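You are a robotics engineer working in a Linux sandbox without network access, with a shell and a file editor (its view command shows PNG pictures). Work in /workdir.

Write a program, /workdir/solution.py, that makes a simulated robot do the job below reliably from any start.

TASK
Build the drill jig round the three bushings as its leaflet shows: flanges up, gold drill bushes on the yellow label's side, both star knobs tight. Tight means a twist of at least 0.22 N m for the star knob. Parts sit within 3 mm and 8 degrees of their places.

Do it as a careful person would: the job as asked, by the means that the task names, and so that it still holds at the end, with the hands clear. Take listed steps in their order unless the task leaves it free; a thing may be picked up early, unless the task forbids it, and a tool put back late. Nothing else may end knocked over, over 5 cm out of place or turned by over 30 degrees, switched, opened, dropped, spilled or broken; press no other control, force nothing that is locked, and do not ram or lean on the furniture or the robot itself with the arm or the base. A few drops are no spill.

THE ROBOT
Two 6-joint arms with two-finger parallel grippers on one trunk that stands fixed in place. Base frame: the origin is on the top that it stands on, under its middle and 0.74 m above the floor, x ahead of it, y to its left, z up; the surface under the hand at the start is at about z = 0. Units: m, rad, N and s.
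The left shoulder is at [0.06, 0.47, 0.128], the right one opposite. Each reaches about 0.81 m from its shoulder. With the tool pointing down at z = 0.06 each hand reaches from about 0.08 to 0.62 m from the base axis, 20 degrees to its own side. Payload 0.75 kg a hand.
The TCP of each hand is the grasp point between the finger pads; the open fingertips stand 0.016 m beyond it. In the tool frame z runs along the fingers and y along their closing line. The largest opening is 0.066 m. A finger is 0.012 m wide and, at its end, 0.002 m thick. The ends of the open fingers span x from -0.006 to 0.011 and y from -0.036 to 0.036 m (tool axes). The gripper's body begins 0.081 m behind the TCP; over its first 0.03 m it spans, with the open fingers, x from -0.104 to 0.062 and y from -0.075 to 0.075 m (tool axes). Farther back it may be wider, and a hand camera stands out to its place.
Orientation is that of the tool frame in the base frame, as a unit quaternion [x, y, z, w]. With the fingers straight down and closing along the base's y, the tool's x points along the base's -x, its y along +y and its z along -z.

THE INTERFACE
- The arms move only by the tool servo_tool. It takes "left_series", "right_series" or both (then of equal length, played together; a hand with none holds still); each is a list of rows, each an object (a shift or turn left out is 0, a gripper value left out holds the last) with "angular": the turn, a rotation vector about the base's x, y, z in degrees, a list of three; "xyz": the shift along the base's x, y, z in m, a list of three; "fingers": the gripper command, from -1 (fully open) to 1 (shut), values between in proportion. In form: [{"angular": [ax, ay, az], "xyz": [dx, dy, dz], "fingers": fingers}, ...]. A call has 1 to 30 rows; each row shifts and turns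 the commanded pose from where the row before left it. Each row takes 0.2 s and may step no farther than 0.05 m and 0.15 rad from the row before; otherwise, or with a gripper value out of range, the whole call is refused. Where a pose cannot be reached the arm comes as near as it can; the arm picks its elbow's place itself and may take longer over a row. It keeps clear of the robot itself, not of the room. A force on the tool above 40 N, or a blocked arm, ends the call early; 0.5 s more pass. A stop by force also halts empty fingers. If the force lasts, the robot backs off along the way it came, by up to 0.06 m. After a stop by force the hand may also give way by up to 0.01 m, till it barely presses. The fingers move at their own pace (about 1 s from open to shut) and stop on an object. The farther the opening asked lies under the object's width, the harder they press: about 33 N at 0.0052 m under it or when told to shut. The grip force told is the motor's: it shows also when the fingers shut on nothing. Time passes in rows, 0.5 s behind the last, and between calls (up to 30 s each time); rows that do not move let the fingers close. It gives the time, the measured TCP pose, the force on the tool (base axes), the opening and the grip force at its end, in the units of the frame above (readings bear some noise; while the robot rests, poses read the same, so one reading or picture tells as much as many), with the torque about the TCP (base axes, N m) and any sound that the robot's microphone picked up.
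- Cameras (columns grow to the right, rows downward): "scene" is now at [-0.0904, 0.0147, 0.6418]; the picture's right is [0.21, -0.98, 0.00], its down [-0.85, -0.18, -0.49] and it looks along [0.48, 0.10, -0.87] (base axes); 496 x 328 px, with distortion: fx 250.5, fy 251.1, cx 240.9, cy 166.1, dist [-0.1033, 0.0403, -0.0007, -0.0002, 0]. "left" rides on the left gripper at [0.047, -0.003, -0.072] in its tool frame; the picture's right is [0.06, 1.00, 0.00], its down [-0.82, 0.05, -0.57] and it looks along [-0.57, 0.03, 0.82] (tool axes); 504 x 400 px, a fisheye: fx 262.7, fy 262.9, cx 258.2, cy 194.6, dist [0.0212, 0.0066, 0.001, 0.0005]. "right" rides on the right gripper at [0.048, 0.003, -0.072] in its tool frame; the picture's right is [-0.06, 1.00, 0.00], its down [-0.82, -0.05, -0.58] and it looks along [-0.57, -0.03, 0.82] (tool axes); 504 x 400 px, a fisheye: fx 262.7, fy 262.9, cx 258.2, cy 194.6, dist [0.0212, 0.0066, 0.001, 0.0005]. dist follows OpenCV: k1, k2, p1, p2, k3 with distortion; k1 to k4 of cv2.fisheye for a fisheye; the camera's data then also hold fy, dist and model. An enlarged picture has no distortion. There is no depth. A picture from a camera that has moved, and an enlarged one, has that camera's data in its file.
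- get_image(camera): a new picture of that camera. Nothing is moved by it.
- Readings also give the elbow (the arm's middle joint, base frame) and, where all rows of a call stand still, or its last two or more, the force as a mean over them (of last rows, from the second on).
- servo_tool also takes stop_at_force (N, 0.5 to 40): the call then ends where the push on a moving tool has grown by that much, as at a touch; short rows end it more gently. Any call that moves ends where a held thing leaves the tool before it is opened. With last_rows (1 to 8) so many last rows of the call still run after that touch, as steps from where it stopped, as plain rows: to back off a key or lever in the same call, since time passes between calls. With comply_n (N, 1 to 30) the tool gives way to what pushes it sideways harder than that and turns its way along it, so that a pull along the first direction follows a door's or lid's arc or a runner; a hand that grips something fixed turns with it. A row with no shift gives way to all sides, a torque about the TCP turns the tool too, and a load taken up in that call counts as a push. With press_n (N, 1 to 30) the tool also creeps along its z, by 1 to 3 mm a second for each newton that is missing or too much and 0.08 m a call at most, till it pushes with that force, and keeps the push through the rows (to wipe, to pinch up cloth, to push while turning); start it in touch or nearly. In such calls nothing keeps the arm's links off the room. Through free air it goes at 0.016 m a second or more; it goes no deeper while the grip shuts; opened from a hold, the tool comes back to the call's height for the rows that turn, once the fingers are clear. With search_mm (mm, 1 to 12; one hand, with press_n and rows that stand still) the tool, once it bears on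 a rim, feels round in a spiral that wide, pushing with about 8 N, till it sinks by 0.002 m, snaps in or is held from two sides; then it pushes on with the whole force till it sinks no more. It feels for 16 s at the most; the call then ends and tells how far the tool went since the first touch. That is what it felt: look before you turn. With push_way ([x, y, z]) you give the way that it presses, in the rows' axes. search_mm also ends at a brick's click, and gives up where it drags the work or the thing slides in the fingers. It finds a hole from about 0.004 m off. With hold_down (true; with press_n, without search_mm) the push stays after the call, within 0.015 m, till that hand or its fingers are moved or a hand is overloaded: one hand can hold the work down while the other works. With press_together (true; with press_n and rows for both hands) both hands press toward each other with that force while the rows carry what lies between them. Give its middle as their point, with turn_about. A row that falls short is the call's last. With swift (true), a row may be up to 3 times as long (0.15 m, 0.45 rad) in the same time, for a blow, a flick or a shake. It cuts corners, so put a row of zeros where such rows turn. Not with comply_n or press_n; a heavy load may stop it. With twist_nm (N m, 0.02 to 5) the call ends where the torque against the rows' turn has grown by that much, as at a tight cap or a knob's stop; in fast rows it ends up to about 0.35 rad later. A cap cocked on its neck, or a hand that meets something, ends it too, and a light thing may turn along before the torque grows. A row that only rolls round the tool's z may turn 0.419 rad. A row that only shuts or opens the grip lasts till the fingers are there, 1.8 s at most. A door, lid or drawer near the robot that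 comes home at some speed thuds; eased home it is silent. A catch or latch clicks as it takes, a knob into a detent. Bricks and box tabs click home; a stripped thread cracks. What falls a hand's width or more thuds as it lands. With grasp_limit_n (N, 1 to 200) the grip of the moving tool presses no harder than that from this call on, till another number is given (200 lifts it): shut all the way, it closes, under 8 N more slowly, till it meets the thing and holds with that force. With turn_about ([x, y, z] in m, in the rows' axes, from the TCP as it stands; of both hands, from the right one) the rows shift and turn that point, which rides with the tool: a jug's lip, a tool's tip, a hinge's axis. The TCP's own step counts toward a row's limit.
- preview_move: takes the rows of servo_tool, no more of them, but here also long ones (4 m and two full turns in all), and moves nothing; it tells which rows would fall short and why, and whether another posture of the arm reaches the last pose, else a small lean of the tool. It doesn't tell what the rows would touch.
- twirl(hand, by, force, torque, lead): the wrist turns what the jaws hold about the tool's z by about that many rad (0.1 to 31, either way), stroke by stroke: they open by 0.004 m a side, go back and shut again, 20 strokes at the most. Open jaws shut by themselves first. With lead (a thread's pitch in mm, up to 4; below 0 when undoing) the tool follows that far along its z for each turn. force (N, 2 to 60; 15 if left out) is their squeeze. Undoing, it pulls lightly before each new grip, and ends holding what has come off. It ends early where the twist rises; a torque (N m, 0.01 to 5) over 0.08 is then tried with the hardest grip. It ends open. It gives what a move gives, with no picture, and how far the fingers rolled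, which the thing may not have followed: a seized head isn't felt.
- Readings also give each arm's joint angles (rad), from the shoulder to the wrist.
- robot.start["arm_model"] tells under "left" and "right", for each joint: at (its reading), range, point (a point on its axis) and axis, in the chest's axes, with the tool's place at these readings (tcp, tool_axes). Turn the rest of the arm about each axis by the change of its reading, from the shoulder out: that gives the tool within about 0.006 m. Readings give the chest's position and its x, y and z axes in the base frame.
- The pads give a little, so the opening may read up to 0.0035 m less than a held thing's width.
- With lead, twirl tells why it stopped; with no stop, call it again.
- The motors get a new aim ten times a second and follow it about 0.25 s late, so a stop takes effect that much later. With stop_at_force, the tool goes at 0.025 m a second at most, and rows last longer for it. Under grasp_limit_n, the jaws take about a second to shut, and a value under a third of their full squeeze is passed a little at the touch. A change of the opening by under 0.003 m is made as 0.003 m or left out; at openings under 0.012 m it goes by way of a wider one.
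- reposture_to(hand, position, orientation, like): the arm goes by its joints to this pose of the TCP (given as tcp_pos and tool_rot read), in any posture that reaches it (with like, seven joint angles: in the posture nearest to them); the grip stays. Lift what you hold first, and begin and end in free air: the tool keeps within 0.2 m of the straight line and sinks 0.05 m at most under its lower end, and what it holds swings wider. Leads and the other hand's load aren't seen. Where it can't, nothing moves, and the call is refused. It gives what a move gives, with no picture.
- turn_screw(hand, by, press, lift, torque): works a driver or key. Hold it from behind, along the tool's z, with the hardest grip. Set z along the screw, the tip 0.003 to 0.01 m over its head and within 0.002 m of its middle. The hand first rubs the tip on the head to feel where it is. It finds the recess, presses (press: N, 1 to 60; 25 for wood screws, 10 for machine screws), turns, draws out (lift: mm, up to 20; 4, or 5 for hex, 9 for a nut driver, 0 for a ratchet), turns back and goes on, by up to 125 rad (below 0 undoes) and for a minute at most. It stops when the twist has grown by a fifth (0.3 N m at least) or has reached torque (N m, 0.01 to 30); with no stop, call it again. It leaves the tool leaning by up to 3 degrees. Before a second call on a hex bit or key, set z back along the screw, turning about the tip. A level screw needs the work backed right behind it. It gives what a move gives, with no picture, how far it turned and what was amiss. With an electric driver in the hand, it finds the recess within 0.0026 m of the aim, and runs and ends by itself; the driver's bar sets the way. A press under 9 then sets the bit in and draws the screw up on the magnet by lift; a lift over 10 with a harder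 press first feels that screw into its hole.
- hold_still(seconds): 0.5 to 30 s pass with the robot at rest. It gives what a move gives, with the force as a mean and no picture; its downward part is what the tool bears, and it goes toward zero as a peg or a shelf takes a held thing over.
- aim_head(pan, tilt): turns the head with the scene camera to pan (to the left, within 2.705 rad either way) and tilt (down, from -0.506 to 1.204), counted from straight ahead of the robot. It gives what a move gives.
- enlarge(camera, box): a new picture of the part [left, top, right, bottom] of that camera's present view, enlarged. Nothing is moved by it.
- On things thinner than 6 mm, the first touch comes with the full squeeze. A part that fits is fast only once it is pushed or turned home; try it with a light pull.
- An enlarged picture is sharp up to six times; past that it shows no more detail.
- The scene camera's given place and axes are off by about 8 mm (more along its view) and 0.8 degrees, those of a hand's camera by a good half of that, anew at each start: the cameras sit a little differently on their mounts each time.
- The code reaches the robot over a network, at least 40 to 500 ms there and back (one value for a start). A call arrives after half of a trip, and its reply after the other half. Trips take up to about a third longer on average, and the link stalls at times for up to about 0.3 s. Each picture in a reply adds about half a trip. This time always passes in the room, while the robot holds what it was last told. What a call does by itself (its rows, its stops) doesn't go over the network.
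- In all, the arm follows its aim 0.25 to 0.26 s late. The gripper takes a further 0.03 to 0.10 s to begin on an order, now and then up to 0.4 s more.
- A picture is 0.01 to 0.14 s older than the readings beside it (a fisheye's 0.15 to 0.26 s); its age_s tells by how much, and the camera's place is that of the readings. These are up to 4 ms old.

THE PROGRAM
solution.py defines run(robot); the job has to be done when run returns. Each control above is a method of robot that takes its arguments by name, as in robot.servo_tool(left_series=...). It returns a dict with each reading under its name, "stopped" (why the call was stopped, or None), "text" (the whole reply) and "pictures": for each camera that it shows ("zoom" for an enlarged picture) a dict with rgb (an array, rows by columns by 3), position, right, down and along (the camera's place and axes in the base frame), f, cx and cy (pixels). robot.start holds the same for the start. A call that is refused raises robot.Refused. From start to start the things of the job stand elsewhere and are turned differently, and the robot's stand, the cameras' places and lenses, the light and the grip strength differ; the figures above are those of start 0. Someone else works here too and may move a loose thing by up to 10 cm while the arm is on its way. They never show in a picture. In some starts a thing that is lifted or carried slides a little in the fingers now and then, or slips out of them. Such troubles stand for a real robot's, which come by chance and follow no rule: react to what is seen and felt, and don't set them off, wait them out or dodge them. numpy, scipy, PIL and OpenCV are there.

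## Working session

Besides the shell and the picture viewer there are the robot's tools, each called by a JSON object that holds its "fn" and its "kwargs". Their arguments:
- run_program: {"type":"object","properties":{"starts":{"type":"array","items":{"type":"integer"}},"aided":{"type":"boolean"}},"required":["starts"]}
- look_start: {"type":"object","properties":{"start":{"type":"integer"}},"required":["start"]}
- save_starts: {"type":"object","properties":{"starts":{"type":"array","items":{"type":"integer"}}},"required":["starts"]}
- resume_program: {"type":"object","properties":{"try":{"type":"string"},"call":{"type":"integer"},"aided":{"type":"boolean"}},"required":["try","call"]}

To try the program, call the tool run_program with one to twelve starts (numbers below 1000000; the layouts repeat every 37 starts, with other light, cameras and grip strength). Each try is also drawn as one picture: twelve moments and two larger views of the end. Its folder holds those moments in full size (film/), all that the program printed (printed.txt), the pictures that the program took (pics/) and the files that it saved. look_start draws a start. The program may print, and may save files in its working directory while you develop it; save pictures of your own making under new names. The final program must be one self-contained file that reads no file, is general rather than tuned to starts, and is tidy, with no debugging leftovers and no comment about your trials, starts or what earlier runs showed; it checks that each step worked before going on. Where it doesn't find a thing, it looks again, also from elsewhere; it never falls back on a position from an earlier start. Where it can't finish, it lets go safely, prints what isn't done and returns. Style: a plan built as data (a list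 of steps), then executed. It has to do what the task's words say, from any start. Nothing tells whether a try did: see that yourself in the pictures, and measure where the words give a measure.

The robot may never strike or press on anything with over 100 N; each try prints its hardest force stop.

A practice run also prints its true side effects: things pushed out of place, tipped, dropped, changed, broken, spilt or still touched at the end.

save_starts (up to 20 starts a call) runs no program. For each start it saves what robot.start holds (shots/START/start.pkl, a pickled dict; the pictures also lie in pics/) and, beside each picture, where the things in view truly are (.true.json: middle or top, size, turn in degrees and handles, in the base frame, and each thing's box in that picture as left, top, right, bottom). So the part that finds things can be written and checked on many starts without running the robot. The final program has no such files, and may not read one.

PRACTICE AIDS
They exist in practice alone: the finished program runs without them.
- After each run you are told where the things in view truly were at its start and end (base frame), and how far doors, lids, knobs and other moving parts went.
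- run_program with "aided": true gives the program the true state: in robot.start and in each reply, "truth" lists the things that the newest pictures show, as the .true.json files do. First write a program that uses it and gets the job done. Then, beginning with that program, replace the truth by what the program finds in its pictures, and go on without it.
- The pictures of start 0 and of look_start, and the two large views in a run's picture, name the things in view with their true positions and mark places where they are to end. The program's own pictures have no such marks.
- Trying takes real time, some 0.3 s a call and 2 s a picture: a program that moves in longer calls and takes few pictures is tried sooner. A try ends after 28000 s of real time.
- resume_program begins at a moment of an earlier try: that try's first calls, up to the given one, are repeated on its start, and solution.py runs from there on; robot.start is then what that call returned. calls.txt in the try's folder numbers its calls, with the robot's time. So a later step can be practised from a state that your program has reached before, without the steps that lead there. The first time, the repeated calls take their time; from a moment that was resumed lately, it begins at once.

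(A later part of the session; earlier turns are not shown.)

```bash
cd /workdir/dev; cat src/30_vision* src/35_survey*
```

```text
# ---------------------------------------------------------------- pictures and model fitting

class Picture:
    """A camera picture with its lens and its pose T in the base frame."""

    def __init__(self, data, T=None):
        self.rgb = np.asarray(data["rgb"])
        self.size = np.array(self.rgb.shape[1::-1])
        self.told = pose(data["position"],
                         Rotation.from_matrix(np.c_[data["right"], data["down"], data["along"]]).as_matrix())
        self.T = self.told if T is None else T
        self.f = np.array([data["f"], data.get("fy", data["f"])])
        self.centre = np.array([data["cx"], data["cy"]])
        self.model, self.dist = data.get("model"), data.get("dist")
        self.blockers = []
        logs = cv2.GaussianBlur(np.log(self.rgb.astype(np.float32) + 25), (0, 0), 0.8)
        self.tones = logs @ np.float32([[1 / 3, 1, -0.5], [1 / 3, -1, -0.5], [1 / 3, 0, 1]])
        self.light = cv2.GaussianBlur((self.rgb.astype(np.float32) / 255) ** 2.2, (0, 0), 0.8)
        self.fields = {}

    def lens(self, points):
        """Pixels of points given in the camera's frame."""
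        xy, z = points[..., :2], points[..., 2:]
        if self.model == "fisheye":
            r = norm(xy)[..., None] + 1e-12
            t = np.arctan2(r, z)
            xy = xy / r * t * np.polyval([*self.dist[::-1], 1], t * t)
        else:
            xy = xy / np.maximum(z, MM)
            if self.model == "radial":
                xy = xy * np.polyval([self.dist[1], self.dist[0], 1], (xy * xy).sum(-1, keepdims=True))
        return xy * self.f + self.centre

    def pixels(self, points):
        return self.lens(moved(inverse(self.T), points))

    def rays(self, pixels):
        """Directions, in the base frame, in which the pixels look."""
        xy = (np.asarray(pixels, float) - self.centre) / self.f
        r = norm(xy)[..., None] + 1e-12
        t = r
        if self.model:
            terms = self.dist[::-1] if self.model == "fisheye" else self.dist[1::-1]
            for _ in range(8):
                t = r / np.polyval([*terms, 1], t * t)
        t = t if self.model == "fisheye" else np.arctan(t)
        return np.concatenate([xy / r * np.sin(t), np.cos(t)], -1) @ self.T[:3, :3].T

    def on_level(self, pixels, z):
        way = self.rays(pixels)
        return self.T[:3, 3] + way * (z - self.T[2, 3]) / np.minimum(way[..., 2:], -0.01)

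    def pixel_size(self, point):
        depth = moved(inverse(self.T), point)
        return (norm(depth) if self.model == "fisheye" else max(depth[2], 0.01)) / self.f[0]

    def holds(self, pixels, margin=3):
        return ((pixels >= margin) & (pixels < self.size - 1 - margin)).all(-1)

    def edge_field(self, shrink):
        """Strength (0 to 1) and doubled direction of the edges, as complex numbers."""
        if shrink not in self.fields:
            tones = self.tones
            if shrink > 1:
                tones = cv2.GaussianBlur(tones, (0, 0), 0.4 * shrink)[::shrink, ::shrink]
            slope = cv2.Scharr(tones, cv2.CV_32F, 1, 0) + 1j * cv2.Scharr(tones, cv2.CV_32F, 0, 1)
            field = (slope * slope).sum(-1) / 32 ** 2
            power = np.abs(field).astype(np.float32)
            floor = 0.015 ** 2 + 4 * np.median(power)
            self.fields[shrink] = (field / (cv2.dilate(power, np.ones((3, 3))) + floor)).astype(np.complex64)
        return self.fields[shrink]

    def visible(self, points):
        """Which of the points no known solid hides."""
        free = np.ones(len(points), bool)
        for shape, T in self.blockers:
            back = inverse(T)
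            free &= ~shape.hides(moved(back, points), moved(back, self.T[:3, 3]))
        return free

    def outline(self, shape, T, spacing=4):
        """The shape's edges in view: points in its own frame, their pixels and their normals there."""
        eye = moved(inverse(T), self.T[:3, 3])
        nearest = moved(T, np.clip(moved(inverse(T), self.T[:3, 3]), shape.low, shape.high))
        points, tangents = shape.edges(eye, spacing * norm(nearest - self.T[:3, 3]) / self.f[0])
        keep = self.holds(self.pixels(moved(T, points)))
        keep[keep] = ~shape.hides(points[keep], eye)
        keep[keep] = self.visible(moved(T, points[keep]))
        points, tangents = points[keep], tangents[keep]
        pixels = self.pixels(moved(T, points))
        along = unit(self.pixels(moved(T, points + 0.1 * MM * tangents)) - pixels)
        return points, pixels, along[:, ::-1] * [-1, 1]

    def nearest_edges(self, pixels, normals, reach):
        """How far along each normal the best edge lies, and whether there is one."""
        t = np.arange(-reach - 1.5, reach + 1.6, 0.5)
        spots = pixels[:, None] + t[:, None] * normals[:, None]
        side = normals[:, None, ::-1] * [-1, 1]
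        strip = sum(cv2.remap(self.light, np.float32(spots + k * side), None, cv2.INTER_CUBIC, None, cv2.BORDER_REPLICATE)
                    for k in (-1, 0, 1)) / 3
        slope, t = norm(strip[:, 2:] - strip[:, :-2]), t[2:-2]
        before, at, after = slope[:, :-2], slope[:, 1:-1], slope[:, 2:]
        contrast = at / (norm(strip[:, 2:-2]) + 0.03)
        merit = (at >= before) * (at > after) * (contrast > 0.05) * np.minimum(contrast, 0.2) * np.exp(-(t / reach) ** 2)
        best = np.arange(len(pixels)), merit.argmax(1)
        bend = np.minimum(before[best] - 2 * at[best] + after[best], -1e-9)
        return t[best[1]] + 0.25 * (before[best] - after[best]) / bend, merit[best] > 0


@dataclass
class Fit:
    """A shape's pose as found in a picture."""
    T: np.ndarray
    support: float = 0.0
    count: int = 0
    information: np.ndarray = None


def best_shift(picture, pixels, normals, reach, shrink):
    """The pixel shift within reach that lays an outline best on the picture's edges, and its score."""
    if len(pixels) < 12:
        return np.zeros(2), 0.0
    r = int(np.ceil(reach / shrink))
    field = np.pad(picture.edge_field(shrink), r + 1)
    windows = np.lib.stride_tricks.sliding_window_view(field, (2 * r + 1, 2 * r + 1))
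    total = np.zeros((2 * r + 1, 2 * r + 1), np.complex64)
    turns = ((normals[:, 0] - 1j * normals[:, 1]) ** 2).astype(np.complex64)
    for (x, y), turn in zip(np.round(pixels / shrink).astype(int) + 1, turns):
        total += turn * windows[y, x]
    row, column = np.unravel_index(total.real.argmax(), total.shape)
    return (np.array([column, row]) - r) * float(shrink), total.real[row, column] / len(pixels)


def slide_onto(picture, shape, T, reach, plane=UP):
    """Slides the shape in a plane, by up to reach (m), to where it suits the picture best."""
    middle = moved(T, shape.middle)
    size = picture.pixel_size(middle)
    shrink = int(np.clip(round(max(reach / size / 25, 0.3 * MM / size)), 1, 4))
    _, pixels, normals = picture.outline(shape, T, 2 + 2 * shrink)
    shift, score = best_shift(picture, pixels, normals, reach / size, shrink)
    way = picture.rays(picture.pixels(middle) + shift)
    eye = picture.T[:3, 3]
    return shifted(T, eye + way * ((middle - eye) @ plane) / (way @ plane) - middle), score


def refine(picture, shape, T, slack, reaches=(5, 3, 2, 1.5)):
    """Fits the shape to the picture's edges. slack is the covariance of its shift and turn (base axes)."""
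    root = np.linalg.cholesky(slack + 1e-12 * np.eye(6))
    x = np.zeros(6)

    def placed(x):
        return nudged(T, root @ x)

    for reach in reaches:
        points, pixels, normals = picture.outline(shape, placed(x))
        if len(points) < 12:
            return Fit(T)
        offsets, found = picture.nearest_edges(pixels, normals, reach)
        world = moved(placed(x), points)
        arms = world - placed(x)[:3, 3]
        pull = np.stack([((picture.pixels(world + 1e-5 * e) - pixels) * normals).sum(1) for e in np.eye(3)], 1)
        jacobian = np.c_[pull, np.cross(arms, pull)] / 1e-5
        A, dx = jacobian @ root, np.zeros(6)
        for spread in np.linspace(reach / 2, max(reach / 4, 0.5), 5):
            weight = found / (1 + ((offsets - A @ dx) / spread) ** 2) ** 2 * min(1, 100 / len(points)) / spread ** 2
            dx = np.linalg.solve(A.T * weight @ A + np.eye(6), A.T * weight @ offsets - x)
        x = x + dx
    close = found & (np.abs(offsets - A @ dx) < 1)
    return Fit(placed(x), close.mean(), int(close.sum()), jacobian.T * weight @ jacobian)


def slack(shift, turn, axes=np.eye(3)):
    """A covariance from the spreads of shift (mm) and turn (degrees) along the given axes."""
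    frame = np.kron(np.eye(2), axes[:3, :3])
    return frame @ np.diag(np.r_[np.array(shift) * MM, np.radians(turn)] ** 2) @ frame.T


def locate(picture, shape, guesses, reach, doubt):
    """The best fit near any of the guessed poses, which may be off by reach (m) across the view."""
    view = unit(moved(guesses[0], shape.middle) - picture.T[:3, 3])
    tries = sorted((slide_onto(picture, shape, T, reach, view) for T in guesses), key=lambda result: -result[1])
    blur = max(1.0, 0.2 * MM / picture.pixel_size(moved(guesses[0], shape.middle)))
    reaches = [r * blur for r in (6, 4, 2.5)] + [1.5 * blur ** 0.5] * 2
    return max((refine(picture, shape, T, doubt, reaches) for T, _ in tries[:3]), key=lambda fit: fit.support)


# ---------------------------------------------------------------- finding things

def stitch(wide, tiles, focal=800.0):
    """One picture from enlarged tiles, each brought to the exposure of the wide picture."""
    boxes = [(np.array([[0, 0], tile.size]) - tile.centre) * focal / tile.f for tile in tiles]
    low, high = np.min(boxes, (0, 1)), np.max(boxes, (0, 1))
    rgb = np.zeros((*(high - low).astype(int)[::-1], 3), np.uint8)
    for tile, corners in zip(tiles, boxes):
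        own = grid(*(np.arange(10, n - 10, 12) for n in tile.size))
        same = np.clip(wide.pixels(tile.T[:3, 3] + tile.rays(own)), 0, wide.size - 1).astype(int)
        gain = np.median((wide.rgb[same[:, 1], same[:, 0]] + 1.0) / (tile.rgb[own[:, 1], own[:, 0]] + 1.0), 0)
        warp = np.c_[np.diag(focal / tile.f), corners[0] - low]
        cv2.warpAffine(np.uint8(np.minimum(tile.rgb * gain, 255)), warp, rgb.shape[1::-1], rgb, cv2.INTER_LINEAR,
                       cv2.BORDER_TRANSPARENT)
    right, down, along, position = wide.told[:3].T
    return Picture({"rgb": rgb, "f": focal, "cx": -low[0], "cy": -low[1], "position": position,
                    "right": right, "down": down, "along": along}, wide.T)


def colours(picture):
    """Masks of the colours, judged against the grey bench."""
    bench = picture.pixels(grid(np.linspace(0.1, 0.5, 30), np.linspace(-0.45, 0.45, 40), [0]))
    x, y = bench[picture.holds(bench)].astype(int).T
    light, redness, blueness = np.moveaxis(picture.tones - np.median(picture.tones[y, x], 0), -1, 0)
    return {"green": (redness < -0.12) & (blueness < 0.12),
            "blue": (blueness > 0.25) & (redness < -0.1),
            "wood": (redness > 0.15) & (blueness < -0.25),
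            "red": redness > 0.55,
            "gold": (redness < 0.55) & (blueness < -0.35),
            "black": (light < -0.3) & (np.abs(redness) < 0.3) & (np.abs(blueness) < 0.4),
            "grey": (np.abs(redness) < 0.2) & (np.abs(blueness) < 0.3)}


def share(picture, mask, points):
    """The share of the points that show on the mask."""
    pixels = picture.pixels(points)
    x, y = np.round(pixels[picture.holds(pixels)]).astype(int).T
    return mask[y, x].mean() if len(x) else 0.0


def find_large(picture, kind, mask, mark, turns):
    """Finds a large thing from a patch of its colour, which lies about the point mark of its frame."""
    closed = cv2.morphologyEx(np.uint8(mask), cv2.MORPH_CLOSE, np.ones((3, 3)))
    _, patches, stats, _ = cv2.connectedComponentsWithStats(closed)
    guesses = []
    for patch in 1 + np.argsort(-stats[1:, cv2.CC_STAT_AREA])[:8]:
        spots = picture.on_level(np.argwhere(patches == patch)[:, ::-1], mark[2])[:, :2]
        centre, sides, angle = cv2.minAreaRect(np.float32(spots))
        if 0.08 < max(sides) < 0.4 and norm(centre) < 0.9:
            along = np.radians(angle + 90 * (sides[1] > sides[0]))
            for turn, twist in itertools.product(turns, (-0.06, -0.03, 0, 0.03, 0.06)):
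                T = standing(*centre, mark[2], along + turn + twist) @ pose(-np.array(mark))
                guesses.append(slide_onto(picture, kind.shape, T, 0.03))
    guesses.sort(key=lambda guess: -guess[1])
    fits = [refine(picture, kind.shape, T, slack((5, 5, 6), (1, 1, 2))) for T, _ in guesses[:3]]
    return max(fits, key=lambda fit: fit.support, default=Fit(pose()))


def label_side(picture, gold, T):
    """The base's pose with its label on the side where yellow shows, or None."""
    label = grid(np.linspace(-28, 28, 15), np.linspace(-37, -27, 5), [24]) * MM
    poses = [T, T @ standing(0, 0, 0, np.pi)]
    shares = [share(picture, gold, moved(T, label)) for T in poses]
    return poses[np.argmax(shares)] if abs(shares[0] - shares[1]) > 0.25 else None


def resting(kind, spot, level, pitch=0.0, yaw=0.0):
    """The pose of a thing that rests on a level with its middle over the spot and its top leaning towards yaw."""
    T = standing(*spot[:2], 0, yaw) @ pose(turn=(0, pitch, 0)) @ pose(-kind.shape.middle)
    return shifted(T, UP * (level + 0.3 * MM - moved(T, kind.shape.skin)[:, 2].min()))


def level_under(spot, things):
    """The height of the highest slab under a spot, or of the bench."""
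    slabs = [(SOLE if thing.kind is BASE else thing.kind.shape, thing.T) for thing in things
             if thing.kind in (BASE, RACK, PLATE)]
    return max([T[2, 3] + slab.height for slab, T in slabs
                if (np.abs(moved(inverse(T), spot)[:2]) < slab.half).all()], default=0.0)


def attitudes(kind):
    """The pitches and yaws to try for a kind."""
    for pitch in kind.pitches:
        period = 360 // len(kind.alike)
        for yaw in range(0, 360, 20) if pitch % 180 else range(0, period, 15):
            yield np.radians(pitch), np.radians(yaw)


def busy_spots(picture, known):
    """Pixels round which there are curved edges that no known thing explains, strongest first."""
    contrast = norm(cv2.morphologyEx(picture.tones, cv2.MORPH_GRADIENT, np.ones((3, 3))))
    field = picture.edge_field(1) * np.minimum(contrast / 0.3, 1)
    for thing in known:
        for x, y in np.round(picture.outline(thing.kind.shape, thing.T, 1)[1]).astype(int):
            field[y - 3:y + 4, x - 3:x + 4] = 0
    size = picture.pixel_size(picture.on_level(picture.size / 2, 0))
    strength, real, imaginary = (cv2.GaussianBlur(np.float32(part), (0, 0), 7 * MM / size)
                                 for part in (np.abs(field), field.real, field.imag))
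    busy = strength - np.hypot(real, imaginary)
    peaks = np.argwhere((busy == cv2.dilate(busy, np.ones((int(14 * MM / size),) * 2))) & (busy > 0.025))
    return peaks[np.argsort(-busy[tuple(peaks.T)]), ::-1]


def judge(picture, masks, kind, T):
    """Fits a resting thing to the picture and scores it by its edges all round and by its colour."""
    shape = kind.shape
    T = refine(picture, shape, T, slack((2, 2, 0.5), (0.5, 0.5, 8)), (2.5, 1.5)).T
    _, pixels, normals = picture.outline(shape, T, 1.5)
    eye = moved(inverse(T), picture.T[:3, 3])
    across = pixels + np.array([-1, 0, 1])[:, None, None] * normals * 0.8
    x, y = np.round(across).astype(int).T
    match = (picture.edge_field(1)[y, x].T * (normals @ [1, -1j]) ** 2).real.max(0)
    rays = picture.rays(np.vstack([pixels + 1.5 * normals, pixels - 1.5 * normals])) @ T[:3, :3]
    weight = np.where(shape.hides(eye + 2 * rays, eye).reshape(2, -1).all(0), 0.3, 1)
    facing = unit(pixels - picture.pixels(moved(T, shape.middle))) @ arc(1, 0, 0.75)[0][:, :2].T
    facing = np.maximum(facing, 0) ** 4 * weight[:, None]
    edges = np.sqrt(np.maximum(match @ facing / (facing.sum(0) + 0.5), 0)).mean() ** 2
    skin = shape.skin[(shape.skin[:, 2] > kind.painted[0] * MM) & (shape.skin[:, 2] < kind.painted[1] * MM)]
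    skin = skin[::len(skin) // 300 + 1]
    skin = skin[~shape.hides(skin + 0.5 * MM * unit(eye - skin), eye)]
    colour = min(1.0, share(picture, masks[kind.colour], moved(T, skin)) / 0.7)
    return Thing(kind, T, edges * colour * (1 if lean_of(T) < 0.2 else 0.95))


def guesses_at(picture, masks, pixel, kinds, known, reach):
    """For each kind and pitch, the best fit near a pixel."""
    found = []
    for kind in kinds:
        spot = picture.on_level(pixel, kind.shape.middle[2])
        if share(picture, masks[kind.colour], spot + grid(*[np.linspace(-reach, reach, 9)] * 2, [0])) < 0.04:
            continue
        level = level_under(picture.on_level(pixel, kind.shape.middle[2] + 0.012), known)
        spot = picture.on_level(pixel, kind.shape.middle[2] + level)
        for _, turns in itertools.groupby(attitudes(kind), lambda turn: turn[0]):
            tries = [slide_onto(picture, kind.shape, resting(kind, spot, level, *turn), reach) for turn in turns]
            tries.sort(key=lambda result: -result[1])
            found.append(max((judge(picture, masks, kind, T) for T, _ in tries[:3]), key=lambda thing: thing.score))
    return found


def clash(a, b):
    """Whether two things would take up the same room."""
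    return norm(a.middle - b.middle) < 0.75 * sum(t.kind.shape.high[0] for t in (a, b))


def find_small(picture, wanted, known):
    """The best guesses at the loose parts, at most as many of each kind as wanted."""
    masks, guesses = colours(picture), []
    for pixel in busy_spots(picture, known):
        spot = picture.on_level(pixel, 0.012)
        explained = any(t.score > 0.6 and norm(picture.pixels(t.middle) - pixel) * picture.pixel_size(spot)
                        < t.kind.shape.high[0] for t in guesses)
        if not explained and (np.abs(spot[:2] - [0.27, 0]) < [0.35, 0.62]).all() and picture.visible(spot[None])[0]:
            guesses += guesses_at(picture, masks, pixel, [kind for kind in SMALL if wanted[kind]], known, 0.014)
    found = []
    for guess in sorted(guesses, key=lambda t: -t.score * t.kind.width ** 0.15):
        if (guess.score > 0.4 and sum(t.kind is guess.kind for t in found) < wanted[guess.kind]
                and not any(clash(guess, t) for t in found)):
            found.append(guess)
    return found, guesses
```

```bash
cd /workdir/dev; cat src/40_arm* src/45_calibration*
```

```text
# ---------------------------------------------------------------- the arms

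class Trouble(Exception):
    """A step did not work; the state is safe, and the step may be tried afresh."""


def about_y(angle):
    c, s = np.cos(angle), np.sin(angle)
    return np.array([[c, 0, s], [0, 1, 0], [-s, 0, c]])


def about_z(angle):
    c, s = np.cos(angle), np.sin(angle)
    return np.array([[c, -s, 0], [s, c, 0], [0, 0, 1]])


def pointing(yaw, lean=0.0):
    """Tool axes: fingers down, camera looking towards yaw; lean swings the fingertips that way."""
    return about_z(yaw) @ about_y(np.pi - lean)


class Arm:
    """One arm: its kinematics, its calibration, and motion that allows for the joints' friction."""
    JOINTS = [0, 1, 3, 4, 5, 6]
    # The spread of the calibrated errors: six joint offsets and the sag of three joints.
    ERROR_SPREAD = np.array([0.02, 0.02, 0.02, 0.04, 0.04, 0.04, 0.01, 0.01, 0.01])

    def __init__(self, robot, side):
        self.robot, self.side = robot, side
        start = robot.start
        model = start["arm_model"][side]
        points, at = np.array(model["point"]), np.array(model["at"])[self.JOINTS]
        self.limits = np.array(model["range"])[self.JOINTS]
        self.sign = np.sign(model["axis"][0][2])
        self.shoulder = points[1] + np.round(start["chest position"], 3)
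        self.upper = (about_z(self.sign * at[0]) @ about_y(at[1])).T @ (points[3] - points[1])
        self.fore, self.hand = norm(points[5] - points[3]), norm(model["tcp"] - points[5])
        self.lens = Picture(start["pictures"][side])
        self.errors = np.zeros(len(self.ERROR_SPREAD))
        self.aim, self.way, self.bias = None, np.zeros(6), np.zeros(6)
        self.held, self.hold = None, None
        self.take(start)
        self.mount = self.told_mount = inverse(self.chain(self.q)) @ self.lens.told

    def links(self, q):
        """The elbow's place and the tool's pose for joint angles q."""
        R = about_z(self.sign * q[0]) @ about_y(q[1])
        elbow = self.shoulder + R @ self.upper
        R = R @ about_y(q[2])
        wrist = elbow + self.fore * R[:, 2]
        R = R @ about_z(self.sign * q[3]) @ about_y(q[4]) @ about_z(self.sign * q[5])
        return elbow, pose(wrist + self.hand * R[:, 2], R)

    def chain(self, q):
        return self.links(q)[1]

    def unchain(self, T):
        """The joint angles (elbow up, wrist bent down) that give the pose T, or None."""
        x, y, z = T[:3, 3] - self.hand * T[:3, 2] - self.shoulder
        span, upper = norm([x, y, z]), norm(self.upper)
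        if not abs(upper - self.fore) < span < upper + self.fore:
            return None
        slope = np.arctan2(np.hypot(x, y), z)
        first = slope - np.arccos((span ** 2 + upper ** 2 - self.fore ** 2) / (2 * span * upper))
        second = slope + np.arccos((span ** 2 + self.fore ** 2 - upper ** 2) / (2 * span * self.fore))
        bearing, lift = np.arctan2(y, x), first - np.arctan2(self.upper[0], self.upper[2])
        W = (about_z(bearing) @ about_y(second)).T @ T[:3, :3]
        return np.array([self.sign * bearing, lift, second - lift, self.sign * np.arctan2(W[1, 2], W[0, 2]),
                         np.arccos(np.clip(W[2, 2], -1, 1)), self.sign * np.arctan2(W[2, 1], -W[2, 0])])

    def bends(self, q, errors):
        """How far the true joint angles lie from the read ones."""
        levers = np.sin([q[1] + 0.2, q[1] + q[2], q[1] + q[2] + q[4]])
        loads = np.array([[0.7, 0.4, 0.1], [0, 0.8, 0.2], [0, 0, 1]]) @ levers * errors[6:9]
        return errors[:6] + [0, loads[0], loads[1], 0, loads[2], 0]

    def tool(self, q=None, errors=None):
        """The tool's true pose."""
        q, errors = self.q if q is None else q, self.errors if errors is None else errors
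        return self.chain(q + self.bends(q, errors))

    def solve(self, T):
        """The joint readings at which the tool truly has the pose T, or None."""
        true = self.unchain(T)
        return None if true is None else true - self.bends(true - self.bends(true, self.errors), self.errors)

    def take(self, reply):
        """Takes in a reply's readings; the tool's and elbow's places refine the rounded angles."""
        self.reply = reply
        told = np.array(reply[self.side + "_joint angles"])[self.JOINTS]
        T = pose(reply[self.side + "_tcp_pos"], Rotation.from_quat(reply[self.side + "_tool_rot"]).as_matrix())

        def misfit(q):
            elbow, tool = self.links(q)
            return np.r_[difference(tool, T) / ([1e-4] * 3 + [8e-4] * 3),
                         (elbow - reply[self.side + "_elbow"]) / 3e-4, (q - told) / 8e-4]

        self.q = told - np.linalg.lstsq(slopes(misfit, told), misfit(told), rcond=None)[0]
        self.width = reply[self.side + "_width"]

    def aim_for(self, q, way):
        """The command that brings the joints to q, moving each its way, against weight and friction."""
        reach = norm((self.chain(q)[:3, 3] - self.shoulder)[:2])
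        droop = np.array([0, 0.062 * reach - 0.0015, 0.002, 0, 0.005, 0])
        friction = np.array([0.0027, 0.011 + 0.021 * reach, 0.004, 0.0023, 0.0015, 0.0032])
        return q - droop + friction * way - self.bias

    def anchor(self):
        """Makes the commanded pose known, by commanding the one at which the arm rests."""
        self.aim, self.way = self.aim_for(self.q, 0), np.zeros(6)
        T = self.chain(self.aim)
        try:
            self.take(self.robot.reposture_to(hand=self.side, position=T[:3, 3].tolist(),
                                              orientation=Rotation.from_matrix(T[:3, :3]).as_quat().tolist(),
                                              like=np.insert(self.aim, 2, 0).tolist()))
        except self.robot.Refused:
            pass

    def rows(self, path):
        """Rows for servo_tool that lead the joints along the path, after taking up their slack."""
        if self.aim is None:
            self.anchor()
        aims, previous = [], self.q
        for q in path:
            way = np.where(np.abs(q - previous) > 3e-4, np.sign(q - previous), self.way)
            if not aims and len(path) > 1 and (way != self.way).any():
                aims.append(self.aim_for(previous, 0.8 * way))
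            aims.append(self.aim_for(q, way))
            self.way, previous = way, q
        rows = []
        for aim in aims:
            change = difference(self.chain(aim), self.chain(self.aim))
            pieces = int(max(norm(change[:3]) / 0.049, norm(change[3:]) / 0.148)) + 1
            rows += [{"xyz": list(change[:3] / pieces), "angular": list(np.degrees(change[3:]) / pieces)}] * pieces
            self.aim = aim
        return rows

    def send(self, rows, **options):
        for first in range(0, len(rows), 30):
            self.take(self.robot.servo_tool(**{self.side + "_series": rows[first:first + 30]}, **options))
            if self.reply["stopped"]:
                self.aim = None
                raise Trouble(f"the {self.side} arm was stopped: {self.reply['stopped']}")

    def follow(self, path, free=True):
        """Moves along a path of joint angles. In free air, the arm learns from where it comes to rest."""
        self.send(self.rows(path))
        if free and np.abs(self.q - path[-1]).max() > 0.06:
            self.aim = None
            raise Trouble(f"the {self.side} arm did not arrive")
        if free:
            self.bias += 0.6 * (self.q - path[-1])

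    def straight(self, T, step=0.03, start=None):
        """Joint angles along the straight way to T, easing to a stop."""
        start = self.tool() if start is None else start
        change = difference(T, start)
        count = int(max(norm(change[:3]) / step, norm(change[3:]) / 0.12)) + 1
        parts = np.linspace(0, 1, count + 1)[1:]
        if norm(change[:3]) / count > 0.006 or norm(change[3:]) / count > 0.04:
            parts = np.r_[parts[:-1], 1 - 0.4 / count, 1 - 0.1 / count, 1]
        path = [self.solve(nudged(start, part * change)) for part in parts]
        if any(q is None for q in path):
            raise Trouble("a pose lies out of reach")
        return path

    def swing(self, start, end):
        """Joint angles along a smooth arc between two postures that does not dip under its lower end."""
        first, last = self.tool(start), self.tool(end)
        count = int(max(norm(last[:3, 3] - first[:3, 3]) / 0.03, np.abs(end - start).max() / 0.1)) + 3
        path = []
        for part in (1 - np.cos(np.linspace(0, np.pi, count + 1)[1:])) / 2:
            q = start + part * (end - start)
            T = self.tool(q)
            raised = self.solve(shifted(T, UP * max(min(first[2, 3], last[2, 3]) - T[2, 3], 0)))
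            path.append(q if raised is None else raised)
        return path

    def move(self, T, step=0.03, free=True):
        self.follow(self.straight(T, step), free)

    def strain(self, T):
        """How ill the pose T suits the arm; infinite where it is out of reach."""
        q = self.solve(T)
        if q is None:
            return np.inf
        margins = np.minimum(q - self.limits[:, 0], self.limits[:, 1] - q) - [0.1, 0.1, 0.2, 0.2, 0.08, 0.15]
        if margins.min() < 0 or q[4] < 0.25 or abs(self.links(q)[0][1]) > 0.57:
            return np.inf
        return 6 * max(0.75 - q[2], 0) + 2 * max(0.2 - margins.min(), 0)

    def spread(self, width):
        """Sets the fingers' opening; 0 shuts them with their full squeeze."""
        self.send([{"fingers": float(np.clip(1 - 2 * width / OPENING, -1, 1))}])

    def fingers(self):
        width = round(self.width / MM, 1)
        return fingers(width, width)

    def look(self, points=None):
        """A picture from the hand's camera, enlarged round the points if there are any."""
        if points is None:
            reply = self.robot.get_image(camera=self.side)
        else:
            self.lens.T = self.tool() @ self.mount
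            pixels = self.lens.pixels(points)
            middle = np.clip((pixels.min(0) + pixels.max(0)) / 2, 45, self.lens.size - 45)
            half = np.clip(np.ptp(pixels, axis=0).max() / 2, 42, 170)
            corners = np.clip([middle - half, middle + half], 0, self.lens.size)
            reply = self.robot.enlarge(camera=self.side, box=[int(v) for v in corners.ravel()])
        picture = Picture(reply["pictures"][self.side if points is None else "zoom"])
        self.q = self.unchain(picture.told @ inverse(self.told_mount))
        picture.T, picture.blockers = self.tool() @ self.mount, [(self.fingers(), self.tool())]
        return picture


# ---------------------------------------------------------------- calibration

def fit_mount(arm, picture):
    """Finds how the camera sits on its hand from the open fingers in its picture."""
    tool = arm.tool()
    picture.blockers = []
    guesses = [shifted(tool, depth * MM * picture.T[:3, 2]) for depth in range(-10, 11, 2)]
    fit = locate(picture, arm.fingers(), guesses, 0.012, slack((3, 3, 3), (0.35, 0.35, 0.35)))
    if fit.support > 0.6:
        arm.mount = inverse(fit.T) @ picture.T
    picture.T, picture.blockers = tool @ arm.mount, [(arm.fingers(), tool)]
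    return fit.support > 0.6


@dataclass
class Sighting:
    """The base as a hand's camera saw it: its pose in the tool's frame, and the weights of its errors."""
    arm: Arm
    q: np.ndarray
    T: np.ndarray
    weights: np.ndarray


def sighting(arm, fit):
    doubt = np.linalg.inv(fit.information + np.eye(6)) + slack((0.6,) * 3, (0.15,) * 3)
    return Sighting(arm, arm.q, inverse(arm.tool()) @ fit.T, np.linalg.inv(np.linalg.cholesky(doubt)))


def calibrate(arms, sightings, rough):
    """Finds the arms' joint errors, and the base's pose, with which all sightings agree."""
    def base_at(x):
        return standing(*rough[:2, 3] + x[-3:-1] * 0.015, 0, yaw_of(rough) + x[-1] * 0.02)

    def errors_at(x):
        return dict(zip(arms, x[:-3].reshape(len(arms), -1) * Arm.ERROR_SPREAD))

    def misfit(x):
        base, errors = base_at(x), errors_at(x)
        return np.concatenate([x] + [s.weights @ difference(s.arm.tool(s.q, errors[s.arm]) @ s.T, base)
                                     for s in sightings])

    x = least_squares(misfit, np.zeros(len(arms) * len(Arm.ERROR_SPREAD) + 3), loss="soft_l1", f_scale=2).x
    for arm, errors in errors_at(x).items():
        arm.errors = errors
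    return base_at(x)


def scene_correction(picture, fit, base):
    """The motion that takes the scene camera from its told pose to where it sees the base in its true place."""
    carry = np.eye(6)
    carry[:3, 3:] = np.cross(base[:3, 3] - picture.T[:3, 3], np.eye(3))
    doubt = carry @ slack((6, 6, 10), (0.6, 0.6, 0.6), picture.T) @ carry.T
    noise = np.linalg.inv(fit.information + np.eye(6)) + slack((1,) * 3, (0.2,) * 3)
    return base @ inverse(nudged(base, doubt @ np.linalg.solve(doubt + noise, difference(fit.T, base))))
```

```bash
cd /workdir/dev; cat src/50_planner* src/60_job*
```

```text
# ---------------------------------------------------------------- choosing grips and ways

CRUISE = 0.125                      # nothing on the bench but the leaflet is this high
WALL = 0.64                         # the hands keep within this much to either side
LEANS = (0, 0.25, -0.25, 0.5, -0.5)
STEEP_LEANS = (0, 0.3, 0.5, 0.65, 0.75, 0.82, 0.88, -0.3, -0.5, -0.65)


def gripping(thing, R):
    """The tool's pose that has the axes R and pinches the thing at its grip height."""
    return pose(moved(thing.T, UP * thing.kind.grip * MM) - R @ thing.kind.pinch * MM, R)


def grips(thing):
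    """The tool poses at which a thing can be pinched, each with the thing's pose as seen from it."""
    kind, axis = thing.kind, thing.T[:3, 2]
    upturned = axis[2] < -0.9
    if abs(axis[2]) > 0.9:
        turns = itertools.product(yaw_of(thing.T) + np.radians(kind.holds), STEEP_LEANS if upturned else LEANS)
    else:
        turns = itertools.product(np.arctan2(axis[1], axis[0]) + np.array([0, np.pi]), STEEP_LEANS)
    for yaw, lean in turns:
        tool = gripping(thing, pointing(yaw, lean))
        yield tool, inverse(tool) @ facing(thing, tool)


def facing(thing, tool):
    """The thing's pose; a round thing is turned about its axis so that its y is the fingers' closing line."""
    if thing.kind.alike is not ROUND:
        return thing.T
    line = thing.T[:3, :3].T @ tool[:3, 1]
    return thing.T @ standing(0, 0, 0, np.arctan2(-line[0], line[1]))


def lowest(tool, hold=None, kind=None):
    """The height of the lowest point of the hand and of what it holds."""
    points = [hull.corners for hull in HAND] + [[(0.01, 0, 0.017), (0, 0, 0.017)]]
    if kind:
        points.append(moved(hold, kind.shape.bounds))
    return moved(tool, np.vstack(points))[:, 2].min()


def cruising(tool, hold=None, kind=None):
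    """The pose straight above, high enough to cross the bench."""
    return shifted(tool, UP * max(CRUISE - lowest(tool, hold, kind), 0))


class Room:
    """The things that a hand has to keep clear of."""

    def __init__(self, things, arms):
        solids = [(thing.kind.shape, thing.T) for thing in things] + robot_solids(arms)
        self.points = np.vstack([moved(T, shape.cloud) for shape, T in solids])
        self.tree = cKDTree(self.points)

    def gap(self, tool, hulls, radius, under=0.03):
        """The least distance between hulls in the tool's frame and anything near, down to so far under them."""
        corners = moved(tool, np.vstack([hull.corners for hull in hulls]))
        near = self.points[self.tree.query_ball_point(corners.mean(0), radius)]
        near = moved(inverse(tool), near[near[:, 2] > corners[:, 2].min() - under])
        return min(WALL - np.abs(corners[:, 1]).max(), *(hull.distance(near).min(initial=0.03) for hull in hulls))

    def hand_gap(self, tool):
        return min(self.gap(tool, HAND, 0.18), min(moved(tool, hull.corners)[:, 2].min() for hull in HAND))

    def crowding(self, tool, narrow, wide):
        """How tight it is for the hand with its fingers between two openings (mm); infinite where it won't fit."""
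        tips = self.gap(tool, [member[0] for member in fingers(narrow, wide).members], 0.09, -0.5 * MM)
        if tips < 1.5 * MM:
            return np.inf
        body = self.hand_gap(tool)
        return np.inf if body < 5 * MM else 300 * max(9 * MM - tips, 0) + 100 * max(22 * MM - body, 0)


def robot_solids(arms):
    return [(POLE, pose())] + [(ARM_FOOT, standing(*arm.shoulder[:2])) for arm in arms]


@dataclass
class Move:
    """One pick and place: the tool's poses at both ends, and the opening with which the fingers come down."""
    cost: float
    arm: Arm
    thing: Thing
    grip: np.ndarray
    opening: float
    goal: np.ndarray
    release: np.ndarray
    hold: np.ndarray


def best_move(arms, things, thing, goals, turns, centre=None):
    """The cheapest way to bring a thing to one of the goals, turned by any of the turns (degrees), or None."""
    kind, room, costs = thing.kind, Room([other for other in things if other is not thing], arms), {}
    openings = [min(kind.width + spare, OPENING / MM) for spare in (16, 9)]

    def cost(arm, tool, hold, wide):
        key = (np.round(tool, 4) + 0.0).tobytes(), wide
        if (arm, key) not in costs:
            high = cruising(tool, hold, kind)
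            strain = arm.strain(tool) + 0.3 * arm.strain(high)
            if strain < np.inf and key not in costs:
                costs[key] = room.crowding(tool, kind.width, wide) + (np.inf if room.hand_gap(high) < 0.012 else 0)
            costs[arm, key] = strain + costs.get(key, 0) + 6 * (1 + tool[2, 2]), arm.solve(tool)
        return costs[arm, key]

    best = None
    ends = [(goal, nudged(goal, (0, 0, 0, 0, 0, turn))) for goal in goals for turn in np.radians(turns)]
    for arm, (grip, hold) in itertools.product(arms, grips(thing)):
        if kind is KNOB and centre is not None and grip[2, 2] > -0.99:
            continue
        first, opening = min((cost(arm, grip, hold, wide)[0] + 0.5 * k, wide) for k, wide in enumerate(openings))
        if first >= (best.cost if best else np.inf):
            continue
        back, start = inverse(hold), arm.solve(grip)
        for goal, end in ends:
            release = end @ back
            second, finish = cost(arm, release, hold, openings[1])
            if first + second < (best.cost if best else np.inf):
                total = first + second + 0.05 * (norm(finish - start) + norm(start - arm.q))
                if centre is not None:
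                    total += 0.4 + 3 * release[:2, 0] @ (centre[:2] - release[:2, 3])
                if not best or total < best.cost:
                    best = Move(total, arm, thing, grip, opening * MM, goal, release, hold)
    return best


def free_spots(arms, things, thing, towards):
    """Free places on the bench for a thing, the best for its way on towards a point first."""
    room = Room([other for other in things if other is not thing], arms)
    spots = grid(np.arange(0.1, 0.5, 0.02), np.arange(-0.44, 0.45, 0.02), [0])
    space = cKDTree(room.points[:, :2]).query(spots[:, :2])[0] - thing.kind.shape.high[0]
    cost = 0.5 * norm(spots - thing.middle) - 4 * np.minimum(space, 0.06)
    for point in (thing.middle, towards):
        shoulder = min((arm.shoulder[:2] for arm in arms), key=lambda shoulder: norm(shoulder - point[:2]))
        cost += 8 * np.maximum(np.abs(norm(spots[:, :2] - shoulder) - 0.39) - 0.13, 0)
    chosen = []
    for k in np.argsort(cost):
        if space[k] > 0.018 and len(chosen) < 8 and all(norm(spots[k] - spot) > 0.05 for spot in chosen):
            chosen.append(spots[k])
    return chosen


# ---------------------------------------------------------------- the plan

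@dataclass(frozen=True)
class Step:
    """Parts of one kind go to their seats, given as x, y, z (mm) and yaw (degrees) in the base's frame."""
    kind: Kind
    seats: tuple


PLAN = [
    Step(SPIGOT, tuple((x, 0, 10, 0) for x in NESTS)),
    Step(BUSHING, tuple((x, 0, 34, 0) for x in NESTS)),
    Step(PILLAR, tuple((x, 0, 24, 0) for x in STUDS)),
    Step(PLATE, ((0, 0, 60, 0),)),
    Step(WASHER, tuple((x, 0, 72, -90) for x in STUDS)),
    Step(KNOB, tuple((x, 0, 81, 0) for x in STUDS)),
    Step(GOLD, tuple((x, -ROW, 61, 0) for x in NESTS)),
    Step(BLACK, tuple((x, ROW, 61, 0) for x in NESTS)),
]


def seat_pose(seat):
    return standing(*np.array(seat[:3]) * MM, np.radians(seat[3]))


def level(T, z=0.0):
    return standing(*T[:2, 3], z, yaw_of(T))


# ---------------------------------------------------------------- the job

class Job:
    """What is known of the bench, and the skills that carry out the plan."""

    def __init__(self, robot):
        self.robot = robot
        self.arms = [Arm(robot, side) for side in ("left", "right")]
        self.scene_correction = pose()
        self.base = None
        self.fixtures, self.loose, self.fitted = [], [], []

    def things(self):
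        fitted = [Thing(kind, self.base.T @ seat_pose(seat)) for kind, seat in self.fitted]
        return [self.base] + self.fixtures + self.loose + fitted

    def jig(self):
        return Group([(BASE.shape, pose())] + [(kind.shape, seat_pose(seat)) for kind, seat in self.fitted])

    # ---- getting about

    def travel(self, arm, T):
        """Lifts the hand, crosses the bench clear of everything tall, and ends over T or at it."""
        load = (arm.hold, arm.held.kind) if arm.held else ()
        path = arm.straight(cruising(arm.tool(), *load)) if lowest(arm.tool(), *load) < CRUISE - 0.01 else [arm.q]
        end = arm.solve(cruising(T, *load))
        if end is None:
            raise Trouble("a pose lies out of reach")
        room = Room(self.fixtures, self.arms)
        hulls = HAND + [member[0] for member in arm.fingers().members]
        if arm.held:
            hulls.append(Hull(moved(arm.hold, arm.held.kind.shape.bounds) / MM))
        routes = [[end]]
        for x, y, z in ((0.28, 0.2, 0.18), (0.22, 0.12, 0.25), (0.3, 0.35, 0.25)):
            via = arm.solve(pose((x, np.sign(arm.shoulder[1]) * y, z), pointing(0)))
            routes.append([np.r_[via[:5], (path[-1][5] + end[5]) / 2], end])
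        ways = []
        for route in routes:
            way = [q for a, b in zip([path[-1]] + route, route) for q in arm.swing(a, b)]
            ways.append((min(room.gap(arm.tool(q), hulls, 0.25) for q in way[::2]), way))
            if ways[-1][0] > 0.02:
                break
        arm.follow(path + max(ways, key=lambda way: way[0])[1])

    def park(self, arm):
        T = pose((0.33, arm.shoulder[1], 0.26), pointing(0))
        if norm(difference(arm.tool(), T)[:3]) > 0.03:
            self.travel(arm, T)

    def make_way_for(self, arm):
        for other in self.arms:
            if other is not arm:
                self.park(other)

    # ---- looking round

    def overview(self):
        """The scene camera's picture of the bench, and a sharper one stitched from enlargements."""
        def take(data):
            picture = Picture(data)
            picture.T = self.scene_correction @ picture.told
            return picture

        wide = take(self.robot.get_image(camera="scene")["pictures"]["scene"])
        pixels = np.clip(wide.pixels(grid(np.linspace(-0.09, 0.66, 6), np.linspace(-0.62, 0.62, 6), [0])), 0, wide.size)
        xs, ys = (np.linspace(a, b, n + 1) for a, b, n in zip(pixels.min(0), pixels.max(0), (4, 2)))
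        tiles = []
        for (left, right), (top, bottom) in itertools.product(zip(xs, xs[1:]), zip(ys, ys[1:])):
            corners = np.clip([left - 3, top - 3, right + 3, bottom + 3], 0, np.tile(wide.size, 2))
            tiles.append(take(self.robot.enlarge(camera="scene", box=[int(v) for v in corners])["pictures"]["zoom"]))
        return wide, stitch(wide, tiles)

    def find_base(self, sharp):
        masks = colours(sharp)
        fit = find_large(sharp, BASE, masks["green"], (0, 0, 0.015), (0,))
        T = label_side(sharp, masks["gold"], fit.T)
        if fit.support < 0.45 or T is None:
            raise Trouble("the base was not found")
        return refine(sharp, BASE.shape, T, slack((5, 5, 6), (1, 1, 1)))

    def find_fixtures(self, wide, sharp):
        fits = {LEAFLET: find_large(wide, LEAFLET, colours(wide)["blue"], (0.027, -0.103, 0.044), (np.pi / 2, -np.pi / 2)),
                RACK: find_large(sharp, RACK, colours(sharp)["wood"], (0, 0, 0.015), (0, np.pi / 2))}
        self.fixtures = [Thing(kind, level(fit.T)) for kind, fit in fits.items() if fit.support > 0.5]

    def find_loose(self, sharp):
        wanted = {step.kind: len(step.seats) - sum(kind is step.kind for kind, _ in self.fitted) for step in PLAN}
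        self.loose = []
        if wanted[PLATE]:
            fit = find_large(sharp, PLATE, colours(sharp)["blue"], (0, 0, 0.01), (0,))
            if fit.support > 0.55:
                self.loose = [Thing(PLATE, level(fit.T))]
        sharp.blockers = robot_solids(self.arms) + [(t.kind.shape, t.T) for t in self.fixtures if t.kind is LEAFLET]
        self.loose += find_small(sharp, wanted, self.things())[0]

    def viewpoints(self, arm, count):
        """Widely differing poses from which the hand's camera sees the base."""
        room, poses = Room(self.things(), self.arms), []
        for yaw, lean, x, distance in itertools.product(np.radians(ROUND[::2]), (-0.35, 0, 0.25), (-0.05, 0.05), (0.25, 0.3)):
            R = pointing(yaw, lean)
            tool = pose(moved(self.base.T, (x, 0, 0.02)) - R @ moved(arm.mount, UP * distance), R)
            if lowest(tool) > CRUISE and arm.strain(tool) < 0.5 and room.hand_gap(tool) >= 0.03:
                poses.append(tool)
        if not poses:
            return []
        angles = np.array([arm.solve(tool) for tool in poses]) * [2, 2, 2, 2, 2, 0.7]
        chosen = [np.argmin([abs(yaw_of(tool) % (2 * np.pi) - np.pi) + norm(tool[:2, 2]) for tool in poses])]
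        while len(chosen) < count:
            chosen.append(norm(angles[:, None] - angles[chosen]).min(1).argmax())
        return [poses[k] for k in chosen[:1] + sorted(chosen[1:], key=lambda k: angles[k, 5])]

    def get_ready(self):
        """Finds the base, calibrates both arms and all cameras on it, and then finds the parts."""
        for arm in self.arms:
            arm.spread(OPENING)
            self.park(arm)
        self.robot.aim_head(pan=0, tilt=1.1)
        wide, sharp = self.overview()
        seen = self.find_base(sharp)
        self.base = Thing(BASE, level(seen.T))
        self.find_fixtures(wide, sharp)
        sightings, rough = [], self.base.T
        for arm in self.arms:
            mounted, count = False, 0
            for tool in self.viewpoints(arm, 5):
                self.travel(arm, tool)
                picture = arm.look()
                mounted = mounted or fit_mount(arm, picture)
                guesses = [nudged(self.base.T, (0, 0, z, 0, 0, turn))
                           for z in (-0.012, 0, 0.012) for turn in np.arange(-0.09, 0.1, 0.03)]
                fit = locate(picture, BASE.shape, guesses, 0.045, slack((10, 10, 10), (2, 2, 2)))
                if mounted and fit.support > 0.5:
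                    sightings.append(sighting(arm, fit))
                    self.base.T, count = calibrate(self.arms, sightings, rough), count + 1
            self.park(arm)
            if count < 3:
                raise Trouble(f"the {arm.side} hand's camera did not find the base")
        self.scene_correction = scene_correction(sharp, seen, self.base.T) @ self.scene_correction
        wide.T = sharp.T = self.scene_correction @ wide.told
        self.find_fixtures(wide, sharp)
        self.find_loose(sharp)

    def survey(self):
        for arm in self.arms:
            self.park(arm)
        wide, sharp = self.overview()
        self.find_loose(sharp)

    def sight_jig(self, arm, reach):
        """Where the hand's camera sees the jig."""
        picture = arm.look()
        if arm.held:
            picture.blockers.append((arm.held.kind.shape, arm.tool() @ arm.hold))
        turns = np.arange(-0.03, 0.031, 0.015) if reach > 0.01 else [0]
        fit = locate(picture, self.jig(), [nudged(self.base.T, (0, 0, 0, 0, 0, turn)) for turn in turns],
                     reach, slack((3, 3, 2), (0.4, 0.4, 1)))
        if fit.support < 0.35:
            raise Trouble("the jig is not where it was")
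        self.base.T = level(fit.T)
        return fit.T

    def sight_held(self, arm):
        """Measures how the held thing sits in the fingers."""
        shape, T = arm.held.kind.shape, arm.tool() @ arm.hold
        picture = arm.look(None if arm.held.kind is PLATE else moved(T, shape.middle + 1.2 * (shape.bounds - shape.middle)))
        tool = arm.tool()
        guesses = [tool @ shifted(arm.hold, UP * z * MM) for z in (-3, 0, 3)]
        fit = locate(picture, shape, guesses, 0.005, slack((2, 0.5, 2), (1, 2, 2), tool))
        if fit.support < 0.3:
            raise Trouble(f"the {arm.held.kind.name} is not in the fingers")
        arm.hold = inverse(tool) @ fit.T

    # ---- handling

    def pick(self, move):
        arm, thing, kind = move.arm, move.thing, move.thing.kind
        self.make_way_for(arm)
        arm.spread(max(move.opening, 0.05))
        over = move.grip @ pose(-UP * (0.06 if kind is not PLATE else 0.09))
        self.travel(arm, over)
        arm.move(over)
        around = thing.middle + (kind.shape.high[0] + 0.012) * grid((-1, 1), (-1, 1), (-0.5, 0.5))
        picture = arm.look(None if kind is PLATE else around)
        turns = np.radians([0] if kind.alike is ROUND and lean_of(thing.T) < 0.2 else [-10, -5, 0, 5, 10])
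        fit = locate(picture, kind.shape, [nudged(thing.T, (0, 0, z, 0, 0, turn)) for turn in turns for z in (-0.003, 0.003)],
                     0.018, slack((4, 4, 2), (0.4, 0.4, 4)))
        if fit.support < 0.35:
            raise Trouble(f"the {kind.name} is not where it was")
        turn = difference(fit.T, thing.T)[5] * (len(turns) > 1)
        thing.T = pose(fit.T[:3, 3], about_z(turn) @ thing.T[:3, :3])
        grip = gripping(thing, about_z(turn) @ move.grip[:3, :3])
        if abs(arm.width - move.opening) > 0.004:
            arm.spread(move.opening)
        arm.move(grip @ pose(-UP * 0.025))
        arm.move(grip, 0.01)
        for _ in range(2):
            if norm(difference(arm.tool(), grip)[:3]) > 1.3 * MM:
                arm.move(grip)
        hold = inverse(arm.tool()) @ facing(thing, arm.tool())
        arm.spread(0)
        if abs(arm.width - (kind.width - 1.5) * MM) > 4.5 * MM:
            raise Trouble(f"the fingers missed the {kind.name}")
        arm.held, arm.hold = thing, shifted(hold, [0, -moved(hold, UP * kind.grip * MM)[1], 0])
        self.loose.remove(thing)
        arm.move(shifted(arm.tool(), UP * 0.025), 0.012)

    def let_go(self, arm):
        arm.spread(min(arm.width + 0.011, OPENING))
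        arm.held = None
        arm.move(shifted(arm.tool(), UP * 0.03), 0.012)

    def set_down(self, move):
        """Stands the held thing on the bench."""
        arm, thing = move.arm, move.arm.held
        T = move.release @ move.hold
        self.travel(arm, T @ inverse(arm.hold))
        self.sight_held(arm)
        tool = T @ inverse(arm.hold)
        arm.move(shifted(tool, UP * 0.02))
        arm.move(shifted(tool, UP * 0.004), 0.008)
        arm.move(shifted(tool, -UP * 0.003), 0.003, free=False)
        thing.T = shifted(T, (arm.tool() @ arm.hold - T)[:3, 3] * [1, 1, 0])
        self.loose.append(thing)
        self.let_go(arm)

    def line_up(self, arm, at, entry):
        """Creeps down to just over the entry, till the held thing is centred there."""
        for attempt in range(5):
            for height in (8, 5, 3, 1.8)[min(attempt, 1):]:
                arm.move(at(entry + height * MM), 0.01)
            error = difference(arm.tool() @ arm.hold, at(entry) @ arm.hold)
            if norm(error[:2]) + abs(error[5]) * 0.115 * (arm.held.kind is PLATE) < (0.8 + 0.1 * attempt) * MM:
                return

    def fit(self, move, seat):
        """Brings the held part to its seat and lowers it home."""
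        arm, kind = move.arm, move.thing.kind
        place, entry = seat_pose(seat) @ inverse(move.goal) @ move.release @ move.hold, kind.entry * MM
        jig = self.base.T

        def at(height):
            return jig @ shifted(place, UP * height) @ inverse(arm.hold)

        def height():
            return (inverse(jig @ place) @ arm.tool() @ arm.hold)[2, 3]

        aside = self.base.T[:3, 1] * 0.065 * np.sign(self.base.T[:3, 1] @ (arm.shoulder - jig[:3, 3])) * (kind is PLATE)
        self.travel(arm, shifted(at(entry + 0.02), aside))
        jig = self.sight_jig(arm, 0.025)
        self.sight_held(arm)
        if kind is not PLATE:
            arm.move(at(entry + 0.02))
            jig = self.sight_jig(arm, 0.005)
        else:
            arm.move(at(entry + 0.02))
        self.line_up(arm, at, entry)
        arm.move(at(entry - 0.008), 0.003, free=False)
        if kind is KNOB:
            return self.tighten(arm, seat)
        if height() > entry - 0.004:
            raise Trouble(f"the {kind.name} did not enter")
        arm.follow(arm.straight(at(-0.002), 0.006, at(entry - 0.008)), free=False)
        if height() > 0.0035:
            raise Trouble(f"the {kind.name} did not go home")
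        self.fitted.append((kind, seat))
        self.let_go(arm)

    def tighten(self, arm, seat):
        for _ in range(5):
            arm.take(self.robot.twirl(hand=arm.side, by=31, force=20, torque=0.35, lead=1.25))
            if arm.reply["stopped"]:
                break
        arm.aim = None
        self.fitted.append((KNOB, seat))
        self.let_go(arm)

    def put_aside(self, thing, goals, centre):
        """Moves a thing to a free place, upright, from which it can go on to one of the goals."""
        towards = goals[0][:3, 3] if goals else thing.middle
        for spot in free_spots(self.arms, self.things(), thing, towards):
            there = Thing(thing.kind, standing(*spot))
            move = best_move(self.arms, self.things(), thing, [there.T], ROUND)
            others = [other for other in self.things() if other is not thing]
            if move and (not goals or best_move(self.arms, others, there, goals, thing.kind.alike, centre)):
                self.pick(move)
                self.set_down(move)
                return True
        return False

    def advance(self, step):
        """Does the next thing that the step needs."""
        kind, centre = step.kind, self.base.T[:3, 3]
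        seats = [seat for seat in step.seats if (kind, seat) not in self.fitted]
        goals = [self.base.T @ seat_pose(seat) for seat in seats]
        parts = [thing for thing in self.loose if thing.kind is kind]
        if not parts:
            raise Trouble(f"no {kind.name} was found")
        if kind is PLATE:
            riders = [thing for thing in self.loose if thing is not parts[0] and level_under(thing.middle, parts) > 0]
            if riders and self.put_aside(riders[0], [], centre):
                return
        moves = [best_move(self.arms, self.things(), part, goals, kind.alike, centre)
                 for part in parts if lean_of(part.T) < 0.2]
        move = min(filter(None, moves), key=lambda move: move.cost, default=None)
        if move:
            self.pick(move)
            self.fit(move, next(seat for seat, goal in zip(seats, goals) if goal is move.goal))
        elif not any(self.put_aside(part, goals, centre) for part in parts):
            raise Trouble(f"no {kind.name} can be reached")

    def recover(self):
        raise SystemExit

    def carry_out(self, step):
        while any((step.kind, seat) not in self.fitted for seat in step.seats):
            self.advance(step)


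def run(robot):
    job = Job(robot)
    job.get_ready()
    for step in PLAN:
        job.carry_out(step)
    for arm in job.arms:
        job.park(arm)
```

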